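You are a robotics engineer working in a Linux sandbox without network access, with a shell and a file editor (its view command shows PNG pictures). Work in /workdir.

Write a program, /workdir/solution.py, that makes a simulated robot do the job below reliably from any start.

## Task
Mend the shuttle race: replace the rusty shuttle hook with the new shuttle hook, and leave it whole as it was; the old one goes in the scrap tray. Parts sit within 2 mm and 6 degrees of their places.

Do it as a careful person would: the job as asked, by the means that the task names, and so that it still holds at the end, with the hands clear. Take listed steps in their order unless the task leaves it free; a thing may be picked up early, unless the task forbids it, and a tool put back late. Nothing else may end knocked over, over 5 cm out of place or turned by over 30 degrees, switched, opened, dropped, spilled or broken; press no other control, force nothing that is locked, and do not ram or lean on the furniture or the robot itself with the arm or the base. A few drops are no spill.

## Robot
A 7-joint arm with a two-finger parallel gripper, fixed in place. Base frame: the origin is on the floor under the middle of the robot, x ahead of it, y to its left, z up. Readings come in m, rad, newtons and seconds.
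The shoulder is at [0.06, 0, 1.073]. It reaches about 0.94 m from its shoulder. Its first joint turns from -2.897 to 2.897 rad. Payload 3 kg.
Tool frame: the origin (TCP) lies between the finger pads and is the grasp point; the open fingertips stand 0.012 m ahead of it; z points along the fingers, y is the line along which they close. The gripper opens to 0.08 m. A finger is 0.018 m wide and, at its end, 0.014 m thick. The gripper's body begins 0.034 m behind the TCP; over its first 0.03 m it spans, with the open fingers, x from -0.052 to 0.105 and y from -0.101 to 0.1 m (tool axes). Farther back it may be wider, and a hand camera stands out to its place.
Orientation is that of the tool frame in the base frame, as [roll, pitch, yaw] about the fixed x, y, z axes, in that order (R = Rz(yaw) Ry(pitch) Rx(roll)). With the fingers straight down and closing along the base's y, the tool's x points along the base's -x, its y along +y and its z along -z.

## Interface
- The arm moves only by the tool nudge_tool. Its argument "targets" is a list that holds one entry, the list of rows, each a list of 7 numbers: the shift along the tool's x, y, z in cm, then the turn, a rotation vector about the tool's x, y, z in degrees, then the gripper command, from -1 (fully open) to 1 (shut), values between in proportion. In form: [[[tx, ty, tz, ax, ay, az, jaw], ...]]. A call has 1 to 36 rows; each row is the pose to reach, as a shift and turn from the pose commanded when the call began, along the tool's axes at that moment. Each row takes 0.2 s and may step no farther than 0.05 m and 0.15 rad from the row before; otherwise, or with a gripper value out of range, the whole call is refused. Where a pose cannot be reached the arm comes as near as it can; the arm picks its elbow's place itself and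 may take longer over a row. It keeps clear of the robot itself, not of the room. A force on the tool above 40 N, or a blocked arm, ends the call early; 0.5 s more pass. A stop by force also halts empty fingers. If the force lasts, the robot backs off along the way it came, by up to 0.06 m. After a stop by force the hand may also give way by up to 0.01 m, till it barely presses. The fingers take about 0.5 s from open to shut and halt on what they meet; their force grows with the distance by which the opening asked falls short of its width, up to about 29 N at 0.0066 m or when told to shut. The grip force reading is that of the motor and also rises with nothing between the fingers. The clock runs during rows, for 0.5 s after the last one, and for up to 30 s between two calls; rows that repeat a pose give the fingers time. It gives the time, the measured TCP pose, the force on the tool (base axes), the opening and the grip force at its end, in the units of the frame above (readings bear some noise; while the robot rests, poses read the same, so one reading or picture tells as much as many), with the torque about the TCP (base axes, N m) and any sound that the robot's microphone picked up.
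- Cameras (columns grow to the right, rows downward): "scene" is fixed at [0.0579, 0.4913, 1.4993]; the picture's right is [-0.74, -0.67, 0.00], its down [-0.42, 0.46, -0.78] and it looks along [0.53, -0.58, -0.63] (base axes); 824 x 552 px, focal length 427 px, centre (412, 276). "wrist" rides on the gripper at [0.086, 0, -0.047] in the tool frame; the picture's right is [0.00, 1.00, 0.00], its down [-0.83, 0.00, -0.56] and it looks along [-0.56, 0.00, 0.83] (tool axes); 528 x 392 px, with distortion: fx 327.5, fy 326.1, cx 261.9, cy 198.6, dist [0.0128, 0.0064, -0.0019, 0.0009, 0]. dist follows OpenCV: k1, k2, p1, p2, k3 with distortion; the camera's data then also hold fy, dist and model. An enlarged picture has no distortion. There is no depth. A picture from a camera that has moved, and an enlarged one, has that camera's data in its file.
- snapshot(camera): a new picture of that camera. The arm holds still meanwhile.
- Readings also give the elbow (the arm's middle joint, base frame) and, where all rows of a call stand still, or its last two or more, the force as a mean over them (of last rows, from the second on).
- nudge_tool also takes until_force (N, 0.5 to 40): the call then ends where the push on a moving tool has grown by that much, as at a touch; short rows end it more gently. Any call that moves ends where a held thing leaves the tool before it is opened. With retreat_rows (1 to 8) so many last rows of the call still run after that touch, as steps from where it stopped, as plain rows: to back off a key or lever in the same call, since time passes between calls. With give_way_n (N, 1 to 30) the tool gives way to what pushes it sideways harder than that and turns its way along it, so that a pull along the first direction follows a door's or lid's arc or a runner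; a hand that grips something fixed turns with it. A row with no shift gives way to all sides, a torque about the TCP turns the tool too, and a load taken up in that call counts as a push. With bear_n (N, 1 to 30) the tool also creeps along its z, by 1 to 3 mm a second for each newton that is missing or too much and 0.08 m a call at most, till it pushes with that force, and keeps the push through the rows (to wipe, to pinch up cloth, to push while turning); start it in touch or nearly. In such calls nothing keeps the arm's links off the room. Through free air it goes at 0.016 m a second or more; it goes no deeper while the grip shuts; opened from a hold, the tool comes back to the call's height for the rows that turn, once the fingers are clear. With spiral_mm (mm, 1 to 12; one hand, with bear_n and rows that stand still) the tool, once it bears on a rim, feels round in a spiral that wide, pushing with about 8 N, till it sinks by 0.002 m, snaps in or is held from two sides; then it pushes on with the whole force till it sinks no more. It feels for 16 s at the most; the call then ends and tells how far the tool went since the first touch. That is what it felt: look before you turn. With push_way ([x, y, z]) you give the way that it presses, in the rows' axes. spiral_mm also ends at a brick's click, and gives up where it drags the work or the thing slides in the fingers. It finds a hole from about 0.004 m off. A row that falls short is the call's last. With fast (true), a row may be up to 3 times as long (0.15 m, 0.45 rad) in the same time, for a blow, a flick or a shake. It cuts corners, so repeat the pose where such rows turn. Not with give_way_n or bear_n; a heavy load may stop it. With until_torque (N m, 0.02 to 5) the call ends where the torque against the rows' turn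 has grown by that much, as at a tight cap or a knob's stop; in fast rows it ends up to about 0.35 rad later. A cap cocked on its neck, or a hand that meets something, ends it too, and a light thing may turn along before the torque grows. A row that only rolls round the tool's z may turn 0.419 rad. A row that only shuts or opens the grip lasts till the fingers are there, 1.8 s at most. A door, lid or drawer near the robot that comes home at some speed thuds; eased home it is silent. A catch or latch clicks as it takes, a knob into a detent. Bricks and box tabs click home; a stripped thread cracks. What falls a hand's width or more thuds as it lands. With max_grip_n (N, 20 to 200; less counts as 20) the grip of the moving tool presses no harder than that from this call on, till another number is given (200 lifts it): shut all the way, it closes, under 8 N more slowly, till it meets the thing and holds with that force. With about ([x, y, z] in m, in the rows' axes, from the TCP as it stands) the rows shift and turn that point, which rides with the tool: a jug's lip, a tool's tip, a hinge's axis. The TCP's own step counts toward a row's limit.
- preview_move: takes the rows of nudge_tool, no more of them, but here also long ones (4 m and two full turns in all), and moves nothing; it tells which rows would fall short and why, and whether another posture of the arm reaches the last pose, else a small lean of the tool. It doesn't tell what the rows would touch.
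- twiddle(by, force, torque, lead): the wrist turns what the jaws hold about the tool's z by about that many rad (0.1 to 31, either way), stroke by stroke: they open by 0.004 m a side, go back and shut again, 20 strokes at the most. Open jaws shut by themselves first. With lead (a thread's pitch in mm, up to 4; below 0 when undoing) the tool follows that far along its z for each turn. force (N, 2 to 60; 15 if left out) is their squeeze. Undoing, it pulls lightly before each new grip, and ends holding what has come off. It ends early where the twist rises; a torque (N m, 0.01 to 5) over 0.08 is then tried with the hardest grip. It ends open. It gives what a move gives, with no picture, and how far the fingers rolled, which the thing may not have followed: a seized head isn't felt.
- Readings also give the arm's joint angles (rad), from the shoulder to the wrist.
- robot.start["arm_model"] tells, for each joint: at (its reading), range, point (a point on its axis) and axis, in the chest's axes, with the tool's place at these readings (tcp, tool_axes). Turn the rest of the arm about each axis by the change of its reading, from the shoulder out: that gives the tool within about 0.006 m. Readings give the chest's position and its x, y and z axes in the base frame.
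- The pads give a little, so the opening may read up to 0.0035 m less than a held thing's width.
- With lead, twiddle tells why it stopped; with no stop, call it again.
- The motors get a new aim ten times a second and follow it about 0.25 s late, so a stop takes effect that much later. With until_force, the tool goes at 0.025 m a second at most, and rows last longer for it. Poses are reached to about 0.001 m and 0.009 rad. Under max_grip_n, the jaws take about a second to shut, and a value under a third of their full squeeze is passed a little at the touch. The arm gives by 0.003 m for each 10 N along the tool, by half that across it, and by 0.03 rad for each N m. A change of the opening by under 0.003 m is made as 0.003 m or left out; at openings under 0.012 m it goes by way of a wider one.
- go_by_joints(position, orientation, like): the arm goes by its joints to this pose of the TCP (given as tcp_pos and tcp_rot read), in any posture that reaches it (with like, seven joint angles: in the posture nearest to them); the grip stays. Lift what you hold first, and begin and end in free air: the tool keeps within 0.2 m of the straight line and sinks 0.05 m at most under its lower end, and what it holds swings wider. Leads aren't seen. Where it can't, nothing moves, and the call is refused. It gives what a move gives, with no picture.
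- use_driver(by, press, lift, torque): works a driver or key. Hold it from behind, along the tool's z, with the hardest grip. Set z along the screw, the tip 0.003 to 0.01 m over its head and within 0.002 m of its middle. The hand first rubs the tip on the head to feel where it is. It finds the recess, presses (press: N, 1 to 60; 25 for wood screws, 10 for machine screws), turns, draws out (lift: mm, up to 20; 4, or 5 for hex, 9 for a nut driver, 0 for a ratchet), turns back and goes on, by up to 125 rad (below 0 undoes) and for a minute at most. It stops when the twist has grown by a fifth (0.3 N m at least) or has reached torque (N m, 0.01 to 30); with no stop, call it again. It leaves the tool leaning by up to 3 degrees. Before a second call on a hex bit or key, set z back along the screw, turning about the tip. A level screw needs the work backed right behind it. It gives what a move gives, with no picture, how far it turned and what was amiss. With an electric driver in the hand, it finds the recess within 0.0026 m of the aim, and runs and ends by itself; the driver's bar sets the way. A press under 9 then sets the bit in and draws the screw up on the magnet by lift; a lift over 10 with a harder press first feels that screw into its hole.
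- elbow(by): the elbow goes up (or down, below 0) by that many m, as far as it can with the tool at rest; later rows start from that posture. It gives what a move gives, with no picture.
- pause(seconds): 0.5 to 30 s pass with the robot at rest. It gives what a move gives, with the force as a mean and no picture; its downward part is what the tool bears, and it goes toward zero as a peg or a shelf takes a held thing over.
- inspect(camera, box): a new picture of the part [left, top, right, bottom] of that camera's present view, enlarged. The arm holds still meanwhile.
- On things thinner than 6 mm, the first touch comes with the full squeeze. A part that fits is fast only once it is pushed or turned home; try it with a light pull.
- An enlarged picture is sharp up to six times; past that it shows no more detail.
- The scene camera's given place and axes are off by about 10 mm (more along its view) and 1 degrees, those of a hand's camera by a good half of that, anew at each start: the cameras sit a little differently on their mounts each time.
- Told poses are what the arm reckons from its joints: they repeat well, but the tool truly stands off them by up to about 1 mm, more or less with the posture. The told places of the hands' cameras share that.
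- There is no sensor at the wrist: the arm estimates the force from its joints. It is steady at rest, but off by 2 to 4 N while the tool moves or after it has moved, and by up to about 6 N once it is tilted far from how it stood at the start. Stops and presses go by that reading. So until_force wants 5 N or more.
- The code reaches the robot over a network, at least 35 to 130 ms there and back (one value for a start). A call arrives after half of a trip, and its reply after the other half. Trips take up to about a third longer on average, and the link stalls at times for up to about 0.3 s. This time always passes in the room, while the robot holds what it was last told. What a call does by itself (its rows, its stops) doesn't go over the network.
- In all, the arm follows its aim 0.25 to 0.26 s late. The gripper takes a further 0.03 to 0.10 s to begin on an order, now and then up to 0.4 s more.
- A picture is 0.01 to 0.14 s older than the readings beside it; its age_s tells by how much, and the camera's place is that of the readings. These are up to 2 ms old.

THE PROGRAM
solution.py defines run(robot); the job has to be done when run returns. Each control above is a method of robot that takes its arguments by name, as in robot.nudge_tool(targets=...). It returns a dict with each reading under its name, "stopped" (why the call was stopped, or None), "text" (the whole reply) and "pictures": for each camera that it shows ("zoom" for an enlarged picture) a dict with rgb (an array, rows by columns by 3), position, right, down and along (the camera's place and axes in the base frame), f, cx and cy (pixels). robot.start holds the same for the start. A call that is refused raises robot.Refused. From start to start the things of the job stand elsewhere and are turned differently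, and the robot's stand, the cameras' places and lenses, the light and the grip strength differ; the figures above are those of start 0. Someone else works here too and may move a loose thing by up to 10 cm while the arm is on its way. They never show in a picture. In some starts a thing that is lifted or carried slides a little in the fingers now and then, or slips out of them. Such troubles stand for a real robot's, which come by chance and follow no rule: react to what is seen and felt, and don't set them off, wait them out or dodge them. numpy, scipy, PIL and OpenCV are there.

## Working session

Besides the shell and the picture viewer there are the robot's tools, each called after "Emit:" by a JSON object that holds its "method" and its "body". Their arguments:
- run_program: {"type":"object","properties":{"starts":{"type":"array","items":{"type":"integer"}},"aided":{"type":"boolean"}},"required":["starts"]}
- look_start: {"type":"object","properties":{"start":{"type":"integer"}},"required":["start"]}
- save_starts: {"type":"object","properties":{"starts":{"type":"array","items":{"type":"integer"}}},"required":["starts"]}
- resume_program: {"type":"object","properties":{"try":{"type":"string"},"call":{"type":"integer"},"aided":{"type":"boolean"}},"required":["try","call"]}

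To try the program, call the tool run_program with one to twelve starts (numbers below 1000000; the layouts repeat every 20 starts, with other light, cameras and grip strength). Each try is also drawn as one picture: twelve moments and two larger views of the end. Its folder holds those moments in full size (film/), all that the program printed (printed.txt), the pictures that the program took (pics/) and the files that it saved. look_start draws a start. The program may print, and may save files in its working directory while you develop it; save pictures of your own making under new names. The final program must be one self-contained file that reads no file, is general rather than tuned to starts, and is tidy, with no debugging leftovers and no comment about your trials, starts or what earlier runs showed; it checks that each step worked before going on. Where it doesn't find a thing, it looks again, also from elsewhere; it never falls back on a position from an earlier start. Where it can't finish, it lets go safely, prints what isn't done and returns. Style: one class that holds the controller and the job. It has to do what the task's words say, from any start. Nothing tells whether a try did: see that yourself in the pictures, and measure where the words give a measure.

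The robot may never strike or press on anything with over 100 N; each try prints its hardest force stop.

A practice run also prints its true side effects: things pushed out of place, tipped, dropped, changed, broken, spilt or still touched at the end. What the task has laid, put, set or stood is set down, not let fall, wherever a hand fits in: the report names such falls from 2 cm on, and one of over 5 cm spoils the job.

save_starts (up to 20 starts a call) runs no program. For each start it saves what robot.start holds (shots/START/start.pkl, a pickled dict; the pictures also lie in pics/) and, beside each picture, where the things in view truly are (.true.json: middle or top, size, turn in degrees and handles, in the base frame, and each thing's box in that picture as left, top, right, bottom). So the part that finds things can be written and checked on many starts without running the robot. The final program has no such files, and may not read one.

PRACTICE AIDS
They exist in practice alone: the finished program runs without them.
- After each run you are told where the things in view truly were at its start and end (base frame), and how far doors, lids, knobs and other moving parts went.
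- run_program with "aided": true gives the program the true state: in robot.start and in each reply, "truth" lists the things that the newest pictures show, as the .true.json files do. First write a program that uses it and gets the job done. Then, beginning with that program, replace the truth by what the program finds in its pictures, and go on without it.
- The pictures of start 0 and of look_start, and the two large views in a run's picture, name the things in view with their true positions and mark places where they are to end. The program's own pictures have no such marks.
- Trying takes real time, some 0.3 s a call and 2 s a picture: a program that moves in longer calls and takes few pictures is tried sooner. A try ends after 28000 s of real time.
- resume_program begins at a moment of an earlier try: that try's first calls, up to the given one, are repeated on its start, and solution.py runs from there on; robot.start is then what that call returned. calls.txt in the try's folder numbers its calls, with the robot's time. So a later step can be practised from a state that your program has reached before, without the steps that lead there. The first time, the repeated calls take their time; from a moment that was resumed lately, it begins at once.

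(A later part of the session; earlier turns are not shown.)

View /workdir/dev/a.png

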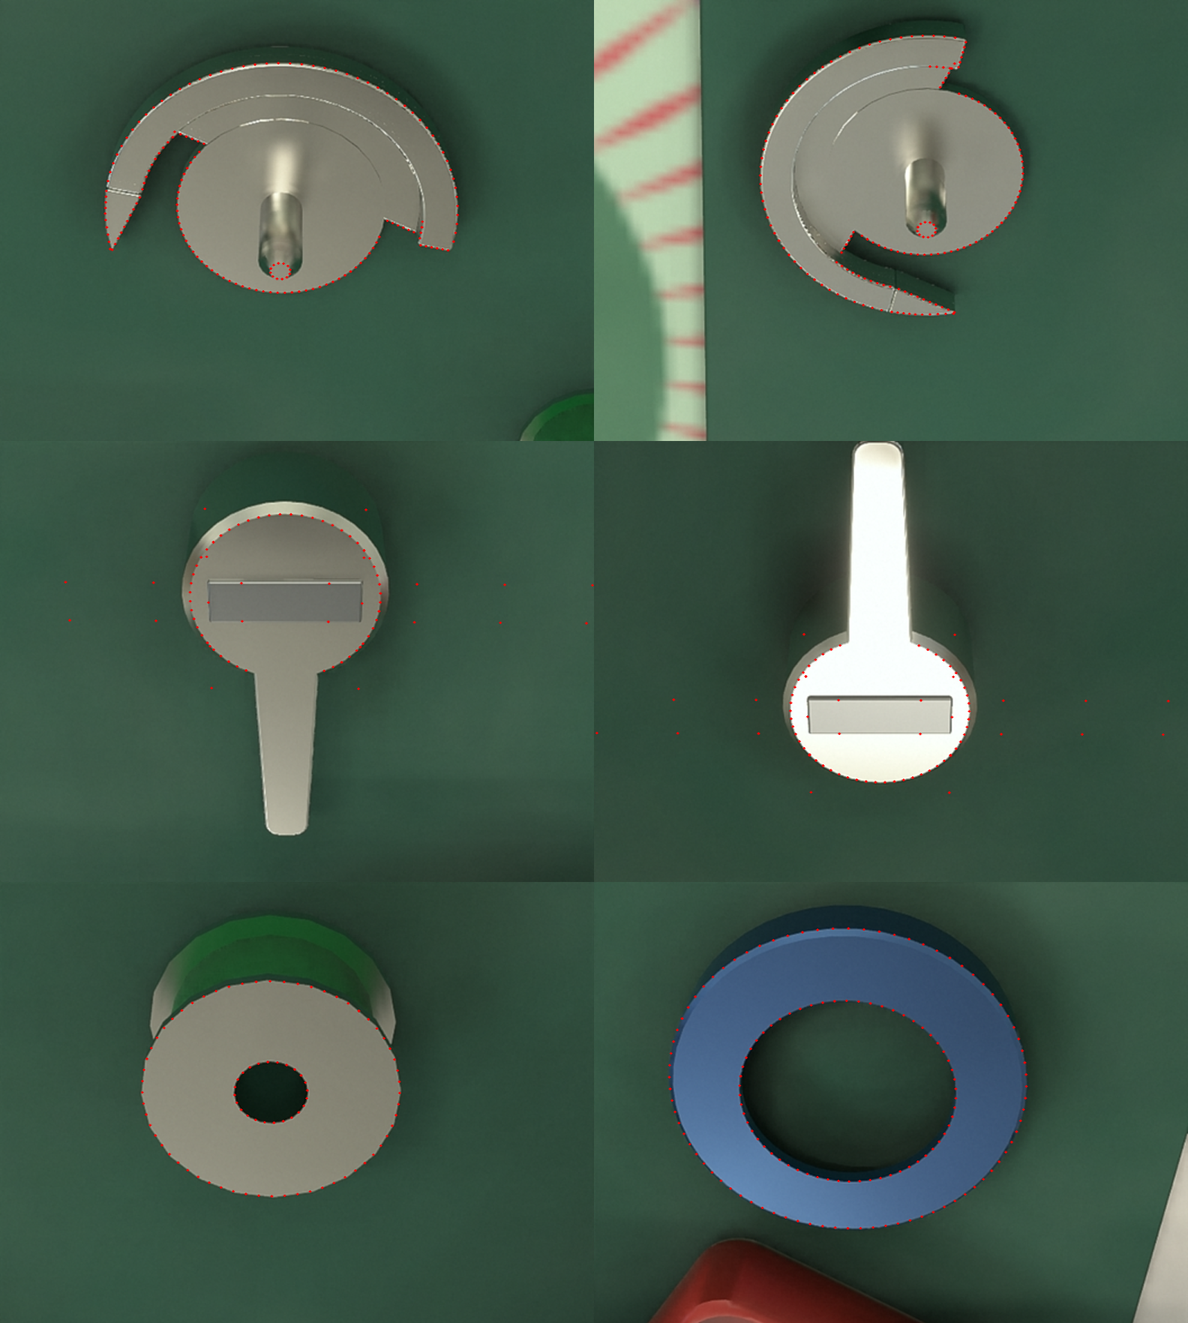

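```bash
cd /workdir; ls; ls dev runs; cat dev/lib0.py; cat dev/geo.py
```

```text
dev
pics
runs
shots
solution.py
start0
dev:
a.png
b.png
e1.py
e2.py
e3.py
e4.py
e5.py
e6.py
e7.py
g1.py
g2.py
g3.py
g4.py
g5.py
g6.py
g7.py
g8.py
g9.py
geo.py
lib0.py
mont.py
ov.py
ov0.jpg
ov1.jpg
ov2.jpg
ov3.jpg
ov4.jpg
par3.pkl
par7.pkl

runs:
002_start1
003_start9
004_start11
005_start11
006_start11
007_start11
008_start5
009_start11
010_start2
import numpy as np, cv2, pickle
from scipy.spatial.transform import Rotation as Rot

def down(a, lean=0.0):
    x=np.array([np.cos(a),np.sin(a),0]); z=np.array([0,0,-1.]); R=np.column_stack([x,np.cross(z,x),z])
    return R@Rot.from_rotvec([0,lean,0]).as_matrix()
def wrap(a): return (a+np.pi)%(2*np.pi)-np.pi

class Dev:
    def __init__(s, robot):
        s.robot=robot; s.take(robot.start); s.jaw=1-2*min(s.width,0.08)/0.08; s.n=0; s.truth={}; s.tr(robot.start); s.log=[]
    def tr(s,r):
        t=r.get('truth')
        if not t: return
        if isinstance(t,dict):
            t=t.get('things') or sum([ (v['things'] if isinstance(v,dict) else v) for v in t.values()],[])
        for k in t: s.truth[k['name']]=k
    def take(s,r):
        if 'tcp_pos' in r:
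            s.p=np.array(r['tcp_pos']); s.R=Rot.from_euler('xyz',r['tcp_rot']).as_matrix(); s.width=r['gripper_width']; s.q=np.array(r['joint angles']); s.r=r
        return r
    def rows(s,p,R,step,turn,jaw,via=None):
        d=s.R.T@(p-s.p); w=Rot.from_matrix(s.R.T@R).as_rotvec()
        n=int(max(1,np.ceil(np.linalg.norm(d)/step),np.ceil(np.linalg.norm(w)/turn)))
        return [[*(d*100*k/n),*(np.degrees(w)*k/n),jaw] for k in range(1,n+1)]
    def move(s,p,R=None,step=0.03,turn=0.12,**kw):
        R=s.R if R is None else R; p=np.array(p,float)
        while True:
            rows=s.rows(p,R,step,turn,s.jaw)
            r=s.take(s.robot.nudge_tool(targets=[[[float(v) for v in x] for x in rows[:36]]],**kw))
            if len(rows)<=36 or r['stopped']: break
        e=(s.p-p)*1000; w=np.degrees(Rot.from_matrix(s.R@R.T).as_rotvec())
        print('move',np.round(p,4),'err mm',np.round(e,1),'deg',np.round(w,2),'F',r['force'],'w',s.width,'q',np.round(s.q,2),r['stopped'] or '')
        return r
    def grip(s,w,n=1,**kw):
        s.jaw=float(np.clip(1-2*w/0.08,-1,1))
        r=s.take(s.robot.nudge_tool(targets=[[[0,0,0,0,0,0,s.jaw]]*n],**kw))
        print('grip',w,'->',s.width,r['grip_force'],r['force'],r['stopped'],np.round(s.p,4))
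        return r
    def heading(s): return np.arctan2(s.R[1,0],s.R[0,0])
    def turn_to(s,p,a,lean=0.0):
        az0=np.arctan2(s.p[1],s.p[0]-0.06); az1=np.arctan2(p[1],p[0]-0.06)
        rel=lambda v:(v-np.radians(45))%(2*np.pi)+np.radians(45)
        a0=az0+rel(s.heading()-az0); a1=az1+rel(a-az1)
        n=int(np.ceil(abs(a1-a0)/2.0)) or 1; p0=s.p.copy()
        for k in range(1,n+1):
            s.move(p0+(np.array(p)-p0)*k/n,down(a0+(a1-a0)*k/n,lean*k/n))
    def snap(s,tag,cam='wrist'):
        r=s.robot.snapshot(camera=cam); s.tr(r); s.take(r)
        pic=r['pictures'][cam]; s.store(tag,pic); return pic
    def store(s,tag,pic):
        s.n+=1
        pickle.dump(dict(pic=pic,p=s.p,R=s.R,q=s.q,w=s.width,truth=dict(s.truth)),open(f'v{s.n:03d}_{tag}.pkl','wb'))
    def cam(s):
        C=s.p+s.R@np.array([0.086,0,-0.047]); M=s.R@np.array([[0,1,0],[-0.826,0,-0.564],[-0.564,0,0.826]]).T
        return C,M
    def zoom(s,tag,X,half):
        C,M=s.cam(); c=M.T@(np.array(X)-C); u=262+327*c[0]/c[2]; v=198+327*c[1]/c[2]; h=half*327/c[2]
        h=min(h,195); w=min(h*528/392,263)
        u=np.clip(u,w,528-w); v=np.clip(v,h,392-h)
        r=s.robot.inspect(camera='wrist',box=[int(u-w),int(v-h),int(u+w),int(v+h)]); s.tr(r)
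        pic=r['pictures']['zoom']; s.store(tag,pic); return pic
    def look_pose(s,X,a,dist,lean=0.0):
        R=down(a,lean); al=R@np.array([-0.564,0,0.826])
        return np.array(X)-al*dist-R@np.array([0.086,0,-0.047])
import pickle,glob,numpy as np,cv2
from scipy.spatial.transform import Rotation as Rot
from scipy.optimize import least_squares
from scipy.ndimage import map_coordinates
from PIL import Image
def load(f):
    d=pickle.load(open(glob.glob(f)[0],'rb')); p=d['pic']; d['C']=np.array(p['position']); d['M']=Rot.from_matrix(np.column_stack([p['right'],p['down'],p['along']])).as_matrix()
    d['img']=cv2.GaussianBlur(p['rgb'].astype('f4'),(0,0),1.0); d['name']=f; return d
def proj(d,X,cal):
    p=d['pic']; C=d['C']+d['M']@cal[:3]; M=d['M']@Rot.from_rotvec(cal[3:6]).as_matrix()
    c=(X-C)@M; k=1+(cal[6] if len(cal)>6 else 0)
    return np.stack([p['cx']-.5+k*p['f']*c[...,0]/c[...,2],p['cy']-.5+k*p.get('fy',p['f'])*c[...,1]/c[...,2]],-1)
def arc(r,z,a0=0,a1=360,n=72,c=(0,0)):
    t=np.radians(a0+(a1-a0)*(np.arange(n)+.5)/n)
    return np.stack([c[0]+r*np.cos(t),c[1]+r*np.sin(t),z+0*t],-1),np.stack([-np.sin(t),np.cos(t),0*t],-1)
def seg(a,b,n=12):
    a=np.array(a,float);b=np.array(b,float);t=((np.arange(n)+.5)/n)[:,None]
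    return a+(b-a)*t,np.tile((b-a)/np.linalg.norm(b-a),(n,1))
def edges(d,uv,nrm,reach):
    k=np.arange(-reach-1,reach+1.01,0.5); tn=np.stack([-nrm[:,1],nrm[:,0]],-1)
    prof=0
    for o in (-1.5,0,1.5):
        P=uv[:,None]+nrm[:,None]*k[None,:,None]+o*tn[:,None]
        prof=prof+cv2.remap(d['img'],P[...,0].astype('f4'),P[...,1].astype('f4'),cv2.INTER_LINEAR,borderMode=cv2.BORDER_REPLICATE)/3
    g=np.linalg.norm(prof[:,2:]-prof[:,:-2],axis=-1); k=k[1:-1]
    sc=g*np.exp(-0.5*(k/(0.7*reach))**2); pk=(g[:,1:-1]>=g[:,2:])&(g[:,1:-1]>=g[:,:-2])
    i=np.argmax(sc[:,1:-1]*pk,1)+1; r=np.arange(len(i)); a,b,c=g[r,i-1],g[r,i],g[r,i+1]
    off=k[i]+0.25*(a-c)/np.minimum(a-2*b+c,-1e-6)
    H,W=d['img'].shape[:2]
    ok=pk[r,i-1]&(b>3)&(uv[:,0]>3)&(uv[:,1]>3)&(uv[:,0]<W-4)&(uv[:,1]<H-4)
    return np.where(ok,off,0),ok
def ortho(d,cal,c,z,half,res,psi=0):
    g=np.arange(-half,half,res); X,Y=np.meshgrid(g,-g); cs,sn=np.cos(psi),np.sin(psi)
    uv=proj(d,np.stack([c[0]+cs*X-sn*Y,c[1]+sn*X+cs*Y,z+0*X],-1),cal).astype('f4')
    return cv2.remap(d['pic']['rgb'],uv[...,0],uv[...,1],cv2.INTER_CUBIC)
def fit(views,model,par,free,reaches=(25,15,8,5,3,3),prior={}):
    par=dict(par)
    for reach in reaches:
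        obs=[]
        for d in views:
            X,T,cal=model(d,par); uv=proj(d,X,cal); t=proj(d,X+T*1e-4,cal)-uv; t/=np.linalg.norm(t,axis=1,keepdims=True)
            n=np.stack([-t[:,1],t[:,0]],-1); off,ok=edges(d,uv,n,reach); obs.append((uv+n*off[:,None],n,ok))
        def res(v):
            q=dict(par); q.update(zip(free,v)); out=[]
            for d,(e,n,ok) in zip(views,obs):
                X,T,cal=model(d,q); out.append((((proj(d,X,cal)-e)*n).sum(1))[ok])
            out.append([ (q[k]-m)/s for k,(m,s) in prior.items()])
            return np.concatenate(out)
        r=least_squares(res,[par[k] for k in free],loss='cauchy',f_scale=max(0.5,reach/6),diff_step=None,max_nfev=15)
        par.update(zip(free,r.x))
    print('mad',np.median(np.abs(r.fun)),len(r.fun)); return par
def draw(d,model,par):
    X,T,cal=model(d,par); im=cv2.resize(d['pic']['rgb'],None,fx=1.5,fy=1.5,interpolation=cv2.INTER_CUBIC)
    for u,v in proj(d,X,cal): cv2.circle(im,(int(((u+.5)*1.5-.5)*16),int(((v+.5)*1.5-.5)*16)),18,(255,0,0),-1,cv2.LINE_AA,4)
    return im
def grid(ims,cols,f):
    while len(ims)%cols: ims.append(np.zeros_like(ims[0]))
    Image.fromarray(np.vstack([np.hstack(ims[i:i+cols]) for i in range(0,len(ims),cols)])).save(f)
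MOUNT_R=Rot.from_euler('xyz',[-34.2,0,90],degrees=True).as_matrix(); MOUNT_P=np.array([0.0857,0,-0.0473])
_load=load
def load(f):
    d=_load(f); d['R']=d['M']@MOUNT_R.T; d['p']=d['C']-d['R']@MOUNT_P; return d
```

```bash
cd /workdir; cat dev/g3.py; echo ------; cat dev/g7.py; echo ------; cat dev/g9.py; cat shots/0/pics/*scene*.true.json | head -80
```

```text
from g2 import *
par.update(c0=1.12,c1=4.96,c2=2.85,c3=.25,c4=.32,c5=-.33,z=41.35,x=116.63,y=700.81,ez=26,sz=27.5,ex=44,sx=37,py=33.5)
F=['c0','c1','c2','c3','c4','c5','x','y','psi','ri','z','ex','ey','ez','sr','sz','sx','pr','pz','px','py']
par=fit(V,model,par,F,prior=pr,reaches=(8,5,4,3))
show=lambda p:print({k:round(float(v),2) for k,v in p.items()})
show(par)
D=[f'd{a}{i}' for i in range(9) for a in 'xyz']
par.update({k:0 for k in D}); pr2=dict(pr,**{k:(0,0.03) for k in D})
par=fit(V,model,par,F+D+['cf'],prior=pr2,reaches=(4,3,3))
show(par); pickle.dump(par,open('par3.pkl','wb'))
grid([draw(V[i],model,par) for i in (0,2,6,4)],2,'a.png')
------
from g2 import *
par=pickle.load(open('par3.pkl','rb'))
Bv=V
Fv=[load(f'../runs/007_start11/v0{k}*') for k in ('11','10','13')]+[load('../runs/005_start11/v007*'),load('../runs/006_start11/v006*'),load('../runs/006_start11/v003*')]
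Fv[0]['w']=Fv[1]['w']=0.08
for i,d in enumerate(Fv): d['fi']=i
def fmodel(d,p):
    h=d['w']*500+p.get(f'h{d["fi"]}',0); L=[]
    for s,k in ((1,'r'),(-1,'l')):
        g=lambda n:p[n+k]
        L+=[seg((8.75,s*(h+g('ya')),-4.5),(8.75,s*(h+g('yb')),8),14),   # pad / finger on the side face
            seg((8.75,s*(h+1),g('zb')),(8.75,s*(h+6),g('zc')),8),   # back edge of pad
            seg((7,s*(h+g('yc')),-7.0),(-5,s*(h+g('yd')),-7.0),12), # pad / finger on the back face
            seg((8.75,s*(h+2),g('zt')),(8.75,s*(h+7),g('zu')),8)]
    X=np.vstack([l[0] for l in L]);T=np.vstack([l[1] for l in L])
    return d['p']+(X+[p['fx'],p['fy'],0])@d['R'].T/1e3,T@d['R'].T,calv(p)
both=lambda d,p:fmodel(d,p) if 'fi' in d else model(d,p)
if __name__=='__main__':
    for k in 'rl': par.update({'ya'+k:8.,'yb'+k:8.,'zb'+k:-6.5,'zc'+k:-6.5,'yc'+k:6.7,'yd'+k:6.7,'zt'+k:11.,'zu'+k:11.})
    par.update(fx=0,fy=0,h3=0,h4=0,h5=0)
    G=[n+k for k in 'rl' for n in ('ya','yb','zb','zc','yc','yd','zt','zu')]
    par=fit(Fv,fmodel,par,['fx','fy','zbr','zbl','zcr','zcl','ztr','ztl','zur','zul'],reaches=(20,12))
    par=fit(Fv,fmodel,par,G+['fx','h3','h4','h5'],reaches=(12,8,5,3))
    print({k:round(float(par[k]),2) for k in G+['fx','fy','h3','h4','h5']})
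    pickle.dump(par,open('par7.pkl','wb'))
    grid([draw(Fv[i],fmodel,par)[:588] for i in (0,1,2,3)],2,'a.png')
------
from g7 import *
import sys
base=pickle.load(open('par7.pkl','rb')); cal=calv(base)
r='../runs/007_start11/'
pol=lambda r,a,z:(r*np.cos(np.radians(a)),r*np.sin(np.radians(a)),z)
def run(files,geom,par,free,reaches=(10,6,4,3,3)):
    V=[load(f) for f in files]
    for i,d in enumerate(V): d['j']=i
    def m(d,p):
        j=d['j']; X,T=place(geom(p,d),p[f'x{j}'],p[f'y{j}'],p[f'psi{j}'],777+p[f'z{j}']); return X,T,cal
    P=[];pr={}
    for j in range(len(V)):
        for k in ('x','y','psi'): par[f'{k}{j}']=par[k]; P.append(f'{k}{j}')
        par[f'z{j}']=0; P.append(f'z{j}'); pr[f'z{j}']=(0,0.3); pr[f'psi{j}']=(par['psi'],2)
    par=fit(V,m,par,P,reaches=(20,12,8),prior=pr)
    par=fit(V,m,par,P+free,reaches=reaches,prior=pr)
    print({k:round(float(par[k]),2) for k in free+P}); return [draw(d,m,par)[:588] for d in V]
def hook(p,d):
    zr,zf=p['zr'],p['zf']
    return [arc(p['ro'],zr,p['a0']+2,171,50),arc(p['ri'],zr,140,171,10),arc(p['ri'],zr,p['a0']+2,5,4),arc(p['rd'],zf,142,348,50),
      seg(pol(p['ri'],p['a0'],zr),pol(p['ro'],p['a0b'],zr),6),seg(pol(p['ri'],172,zr),pol(p['rt'],p['at'],zr),10),seg(pol(p['ro'],172,zr),pol(p['ro'],183,zr),5),seg(pol(p['ro'],183,zr),pol(p['rt'],p['at'],zr),5),
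      seg(pol(p['rd'],p['w0'],zf),pol(16.5,p['w1'],zf),6),seg(pol(p['rd'],p['w2'],zf),pol(16.5,p['w3'],zf),6),arc(p['rs'],p['zs'],n=12)]
ims=run([r+f'v0{k}*' for k in (23,24,25)]+[f'../runs/004_start11/v0{k}*' for k in ('09','10','11')],hook,dict(x=248.2,y=655.3,psi=-87,zr=4.5,zf=1.5,ro=20.9,ri=17,a0=-13,a0b=-13,rd=12.3,rt=20.9,at=194,w0=-6,w1=-11,w2=134,w3=138,rs=1.1,zs=14.5),
  'zr zf ro ri a0 a0b rd rt at w0 w1 w2 w3 rs zs'.split())
def case(p,d):
    z=p['zt']
    return [arc(p['rt'],z,112,428,50),seg((p['w0'],11.5,z),(p['w1'],35,z),16),seg((-p['w0'],11.5,z),(-p['w1'],35,z),16),seg((-1.5,p['l'],z),(1.5,p['l'],z),4),
      seg((-8,p['ly'],p['lz']),(8,p['ly'],p['lz'])),seg((-8,p['ly2'],p['lz']),(8,p['ly2'],p['lz'])),seg((p['lx'],-2,p['lz']),(p['lx'],2,p['lz']),5),seg((-p['lx'],-2,p['lz']),(-p['lx'],2,p['lz']),5)]
ims2=run([r+f'v0{k}*' for k in (14,15,16)],case,dict(x=225,y=755,psi=93,zt=14.5,rt=11.1,w0=3.8,w1=2.7,l=37,ly=2.5,ly2=-2.5,lz=15.3,lx=9),'zt rt w0 w1 l ly ly2 lz lx'.split())
def bob(p,d): return [arc(p['ro'],p['zt'],n=60),arc(p['ri'],p['zt'],n=24)]
ims3=run([r+f'v0{k}*' for k in (17,18,19)],bob,dict(x=209.7,y=610.5,psi=0,zt=12,ro=10.2,ri=2.9),'ro ri'.split())
def ring(p,d): return [arc(p['ro'],p['zo'],n=80),arc(p['ri'],10,n=60)]
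ims4=run([r+f'v0{k}*' for k in (20,21,22)],ring,dict(x=240.5,y=530,psi=0,zo=9.2,ro=29,ri=17.3),'ro ri zo'.split())
grid([ims[0],ims[4],ims2[0],ims2[2],ims3[0],ims4[0]],2,'a.png')
im=Image.open('a.png'); im.resize((im.width*3//4,im.height*3//4),Image.LANCZOS).save('a.png')
{"time_s": 0.0, "things": [{"name": "race block", "centre": [0.713, 0.443, 0.804], "size": [0.11, 0.085, 0.055], "yaw": 73.0, "tilt": 0, "foot_top_z": [0.777, 0.832], "box": [141, 379, 213, 443]}, {"name": "new shuttle hook", "centre": [0.785, 0.524, 0.784], "size": [0.042, 0.033, 0.014], "yaw": 152.0, "tilt": 0, "foot_top_z": [0.777, 0.792], "box": [109, 409, 129, 429]}, {"name": "race ring", "centre": [0.713, 0.443, 0.816], "size": [0.058, 0.058, 0.01], "yaw": 73.0, "tilt": 0, "foot_top_z": [0.811, 0.821], "box": [154, 387, 189, 417]}, {"name": "bobbin case", "centre": [0.701, 0.446, 0.823], "size": [0.025, 0.049, 0.015], "yaw": 73.0, "tilt": 0, "foot_top_z": [0.815, 0.831], "box": [162, 392, 179, 413]}, {"name": "race scrap", "top": [0.636, 0.325, 0.781], "size": [0.079, 0.069], "yaw": -72.0}]}
```

View /workdir/start0/pics/000_scene.png

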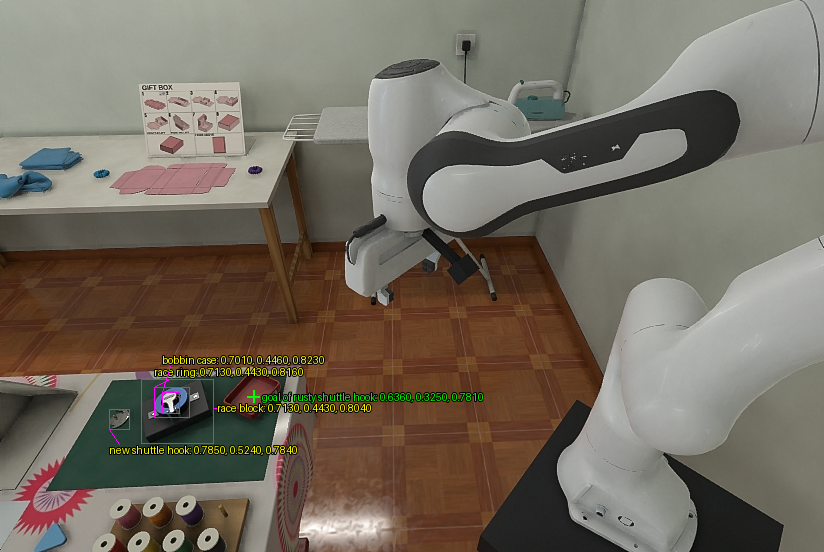

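```bash
cd /workdir; ls runs/004_start11 runs/005_start11 runs/006_start11 runs/007_start11 runs/008_start5 runs/009_start11 runs/010_start2 | grep -v '^$' | tr '\n' ' '; echo; cat dev/g2.py; cat dev/mont.py; cat dev/e4.py
```

```text
runs/004_start11: calls.txt film film.png pics printed.txt solution.py v001_full.pkl v002_z.pkl v003_full.pkl v004_z.pkl v005_full.pkl v006_z.pkl v007_full.pkl v008_z.pkl v009_h.pkl v010_h.pkl v011_h.pkl runs/005_start11: calls.txt film film.png pics printed.txt solution.py v001_finger.pkl v002_shut.pkl v003_shut.pkl v004_precase.pkl v005_case_grip.pkl v006_case_up.pkl v007_case_down.pkl v008_bobbin.pkl v009_bobbin.pkl v010_bobbin.pkl runs/006_start11: calls.txt film film.png pics printed.txt solution.py v001_bob_grip.pkl v002_bob_up.pkl v003_bob_down.pkl v004_ring_grip.pkl v005_ring_up.pkl v006_ring_down.pkl v007_rusty.pkl v008_rusty.pkl v009_rusty.pkl v010_hook_grip.pkl v011_hook_up.pkl v012_hook_down.pkl v013_cup.pkl v014_cup.pkl v015_cup.pkl runs/007_start11: calls.txt film film.png pics printed.txt solution.py v001_cal.pkl v002_cal.pkl v003_cal.pkl v004_cal.pkl v005_cal.pkl v006_cal.pkl v007_cal.pkl v008_cal.pkl v009_cal.pkl v010_fr.pkl v011_fl.pkl v012_open.pkl v013_shut.pkl v014_case.pkl v015_case.pkl v016_case.pkl v017_bob.pkl v018_bob.pkl v019_bob.pkl v020_ring.pkl v021_ring.pkl v022_ring.pkl v023_hook.pkl v024_hook.pkl v025_hook.pkl v026_under_case.pkl v027_under_ring.pkl v028_under_bob.pkl runs/008_start5: calls.txt film film.png pics printed.txt solution.py runs/009_start11: calls.txt film film.png pics printed.txt solution.py v001_s.pkl v002_s.pkl v003_s.pkl v004_s.pkl v005_s.pkl v006_s.pkl v007_s.pkl v008_s.pkl v009_s.pkl v010_s.pkl v011_s.pkl v012_s.pkl v013_s.pkl v014_s.pkl v015_s.pkl v016_s.pkl v017_s.pkl v018_s.pkl v019_s.pkl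 v020_s.pkl v021_s.pkl v022_s.pkl v023_s.pkl v024_s.pkl v025_s.pkl v026_s.pkl v027_s.pkl v028_s.pkl v029_s.pkl v030_s.pkl v031_s.pkl v032_s.pkl v033_s.pkl v034_s.pkl v035_s.pkl v036_s.pkl v037_s.pkl v038_s.pkl runs/010_start2: calls.txt film film.png pics printed.txt solution.py 
from geo import *
V=[load(f'../runs/007_start11/v00{k}*') for k in range(1,10)]
def place(L,x,y,psi,z=777):
    X=np.vstack([l[0] for l in L]);T=np.vstack([l[1] for l in L]); R=Rot.from_rotvec([0,0,np.radians(psi)]).as_matrix()
    return (X@R.T+[x,y,z])/1e3,T@R.T
def calv(p): return np.array([p['c0']/1e3,p['c1']/1e3,p['c2']/1e3,p['c3']/100,p['c4']/100,p['c5']/100,p['cf']/100])
def model(d,p):
    L=[arc(p['ri'],p['z'])]
    for s in (1,-1):
        L+=[seg((s*p['ex'],-7,p['ez']),(s*p['ex'],7,p['ez'])),seg((s*33,p['ey'],p['ez']),(s*43,p['ey'],p['ez'])),seg((s*33,-p['ey'],p['ez']),(s*43,-p['ey'],p['ez']))]
        L+=[arc(p['sr'],p['sz'],c=(s*p['sx'],0),n=20)]
        L+=[arc(p['pr'],p['pz'],c=(s*p['px'],p['py']),n=12)]
    X,T=place(L,p['x']+p.get(f'dx{d["i"]}',0),p['y']+p.get(f'dy{d["i"]}',0),p['psi'],777+p.get(f'dz{d["i"]}',0))
    return X,T,calv(p)
for i,d in enumerate(V): d['i']=i
par=dict(c0=1,c1=3,c2=0,c3=0,c4=0,c5=0,cf=0,ri=21.7,z=41,x=118,y=700.7,psi=93,ex=46,ey=8,ez=22,sr=4,sz=23.5,sx=38,pr=1,pz=55,px=6.5,py=34)
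pr={**{f'c{i}':(0,1) for i in range(3)},**{f'c{i}':(0,.2) for i in range(3,6)}}
if __name__=='__main__':
    m0=lambda d,p:(lambda r:(r[0][:72],r[1][:72],r[2]))(model(d,p))
    par=fit(V,m0,par,['c0','c1','c2','c3','c4','c5','z','x','y'],prior=pr,reaches=(12,8,5))
    print({k:round(float(v),2) for k,v in par.items()})
    grid([draw(V[i],model,par) for i in (0,2,3,4)],2,'a.png')
import sys,pickle,numpy as np,cv2,os
from PIL import Image
out=sys.argv[1]; cols=int(sys.argv[2]); W=int(sys.argv[3]); ims=[]
for f in sys.argv[4:]:
    a=pickle.load(open(f,'rb'))['pic']['rgb'] if f.endswith('.pkl') else np.array(Image.open(f).convert('RGB'))
    H=int(W*392/528)
    k=min(W/a.shape[1],H/a.shape[0]); a=cv2.resize(a,None,fx=k,fy=k,interpolation=cv2.INTER_CUBIC if k>1 else cv2.INTER_AREA)
    c=np.zeros((H,W,3),np.uint8); c[:a.shape[0],:a.shape[1]]=a[:H,:W]
    cv2.putText(c,'/'.join(f.split('/')[-2:])[-34:],(4,14),0,0.45,(255,255,0),1); ims.append(c)
while len(ims)%cols: ims.append(np.zeros_like(ims[0]))
Image.fromarray(np.vstack([np.hstack(ims[i:i+cols]) for i in range(0,len(ims),cols)])).save(out)
def run(robot):
    s=Dev(robot)
    B=np.array([0.1183,0.7005,0.818]); psi=np.radians(93)
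    a=psi-np.pi/2; R=down(a)
    P=lambda z,X=B:np.array([X[0],X[1],z])
    def szoom(tag,X,half):
        p=robot.start_scene if False else SC
        c=np.array(X)-p['position']; z=c@p['along']; u=p['cx']+p['f']*(c@p['right'])/z; v=p['cy']+p['f']*(c@p['down'])/z; h=half*p['f']/z
        r=robot.inspect(camera='scene',box=[int(u-h*1.5),int(v-h),int(u+h*1.5),int(v+h)]); s.store(tag,r['pictures']['zoom'])
    SC=robot.snapshot(camera='scene')['pictures']['scene']
    s.jaw=-1
    for da,dist,lean in ((0,0.15,0),(0,0.28,0),(0,0.16,0.45),(0,0.16,-0.4),(-90,0.15,0),(-90,0.16,0.4),(-180,0.15,0),(-180,0.26,0),(-180,0.16,-0.35)):
        aa=a+np.radians(da)
        s.turn_to(s.look_pose(B,aa,dist,lean),aa,lean); s.zoom('cal',B,0.045)
    s.turn_to(P(0.92),a)
    s.move([0.2,0.67,0.92],R)
    s.zoom('fr',s.p+s.R@[0.004,0.047,0.002],0.015); s.zoom('fl',s.p+s.R@[0.004,-0.047,0.002],0.015); s.snap('open')
    s.grip(0.0,4); s.zoom('shut',s.p+s.R@[0.004,0,0.002],0.015)
    s.grip(0.08,3)
    for tag,X,half in (('case',[0.217,0.754,0.785],0.028),('bob',[0.211,0.61,0.785],0.018),('ring',[0.243,0.53,0.785],0.036),('hook',[0.253,0.655,0.782],0.026)):
        for da in (0,-90,-180):
            aa=a+np.radians(da); s.turn_to(s.look_pose(X,aa,0.16),aa); s.zoom(tag,X,half)
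        s.turn_to(s.p+[0,0,0.02],a)
    for tag,X,zg,w in (('case',[0.2255,0.7546],0.796,0.04),('ring',[0.2434,0.53],0.7905,0.08),('bob',[0.2105,0.61],0.796,0.036)):
        s.grip(w,3); s.move(P(0.85,X),R); s.move(P(zg,X),R,step=0.01); s.grip(0,4); s.move(P(0.92,X),R)
        Q=np.array([0.2,0.55,1.05]); s.move(Q,R); s.move(Q,R@Rot.from_rotvec([0,1.45,0]).as_matrix()); szoom('under_'+tag,s.p,0.045)
        s.move(Q,R); s.move(P(0.92,X),R); s.move(P(zg+0.01,X),R); s.move(P(zg-0.005,X),R,step=0.002,until_force=6); s.grip(w,3); s.move(P(0.88,X),R)
```

```bash
cd /workdir; python3 dev/mont.py dev/a.png 4 400 runs/004_start11/v001* runs/004_start11/v002* runs/005_start11/v004* runs/005_start11/v005* runs/005_start11/v006* runs/005_start11/v007* runs/005_start11/v008* runs/006_start11/v002* runs/006_start11/v004* runs/006_start11/v005* runs/006_start11/v007* runs/006_start11/v010* runs/006_start11/v011* runs/006_start11/v012* runs/006_start11/v013* runs/007_start11/v012*; python3 dev/mont.py dev/b.png 4 400 runs/007_start11/v01[3-9]* runs/007_start11/v02[0-8]*
```

```text
(no output)
```

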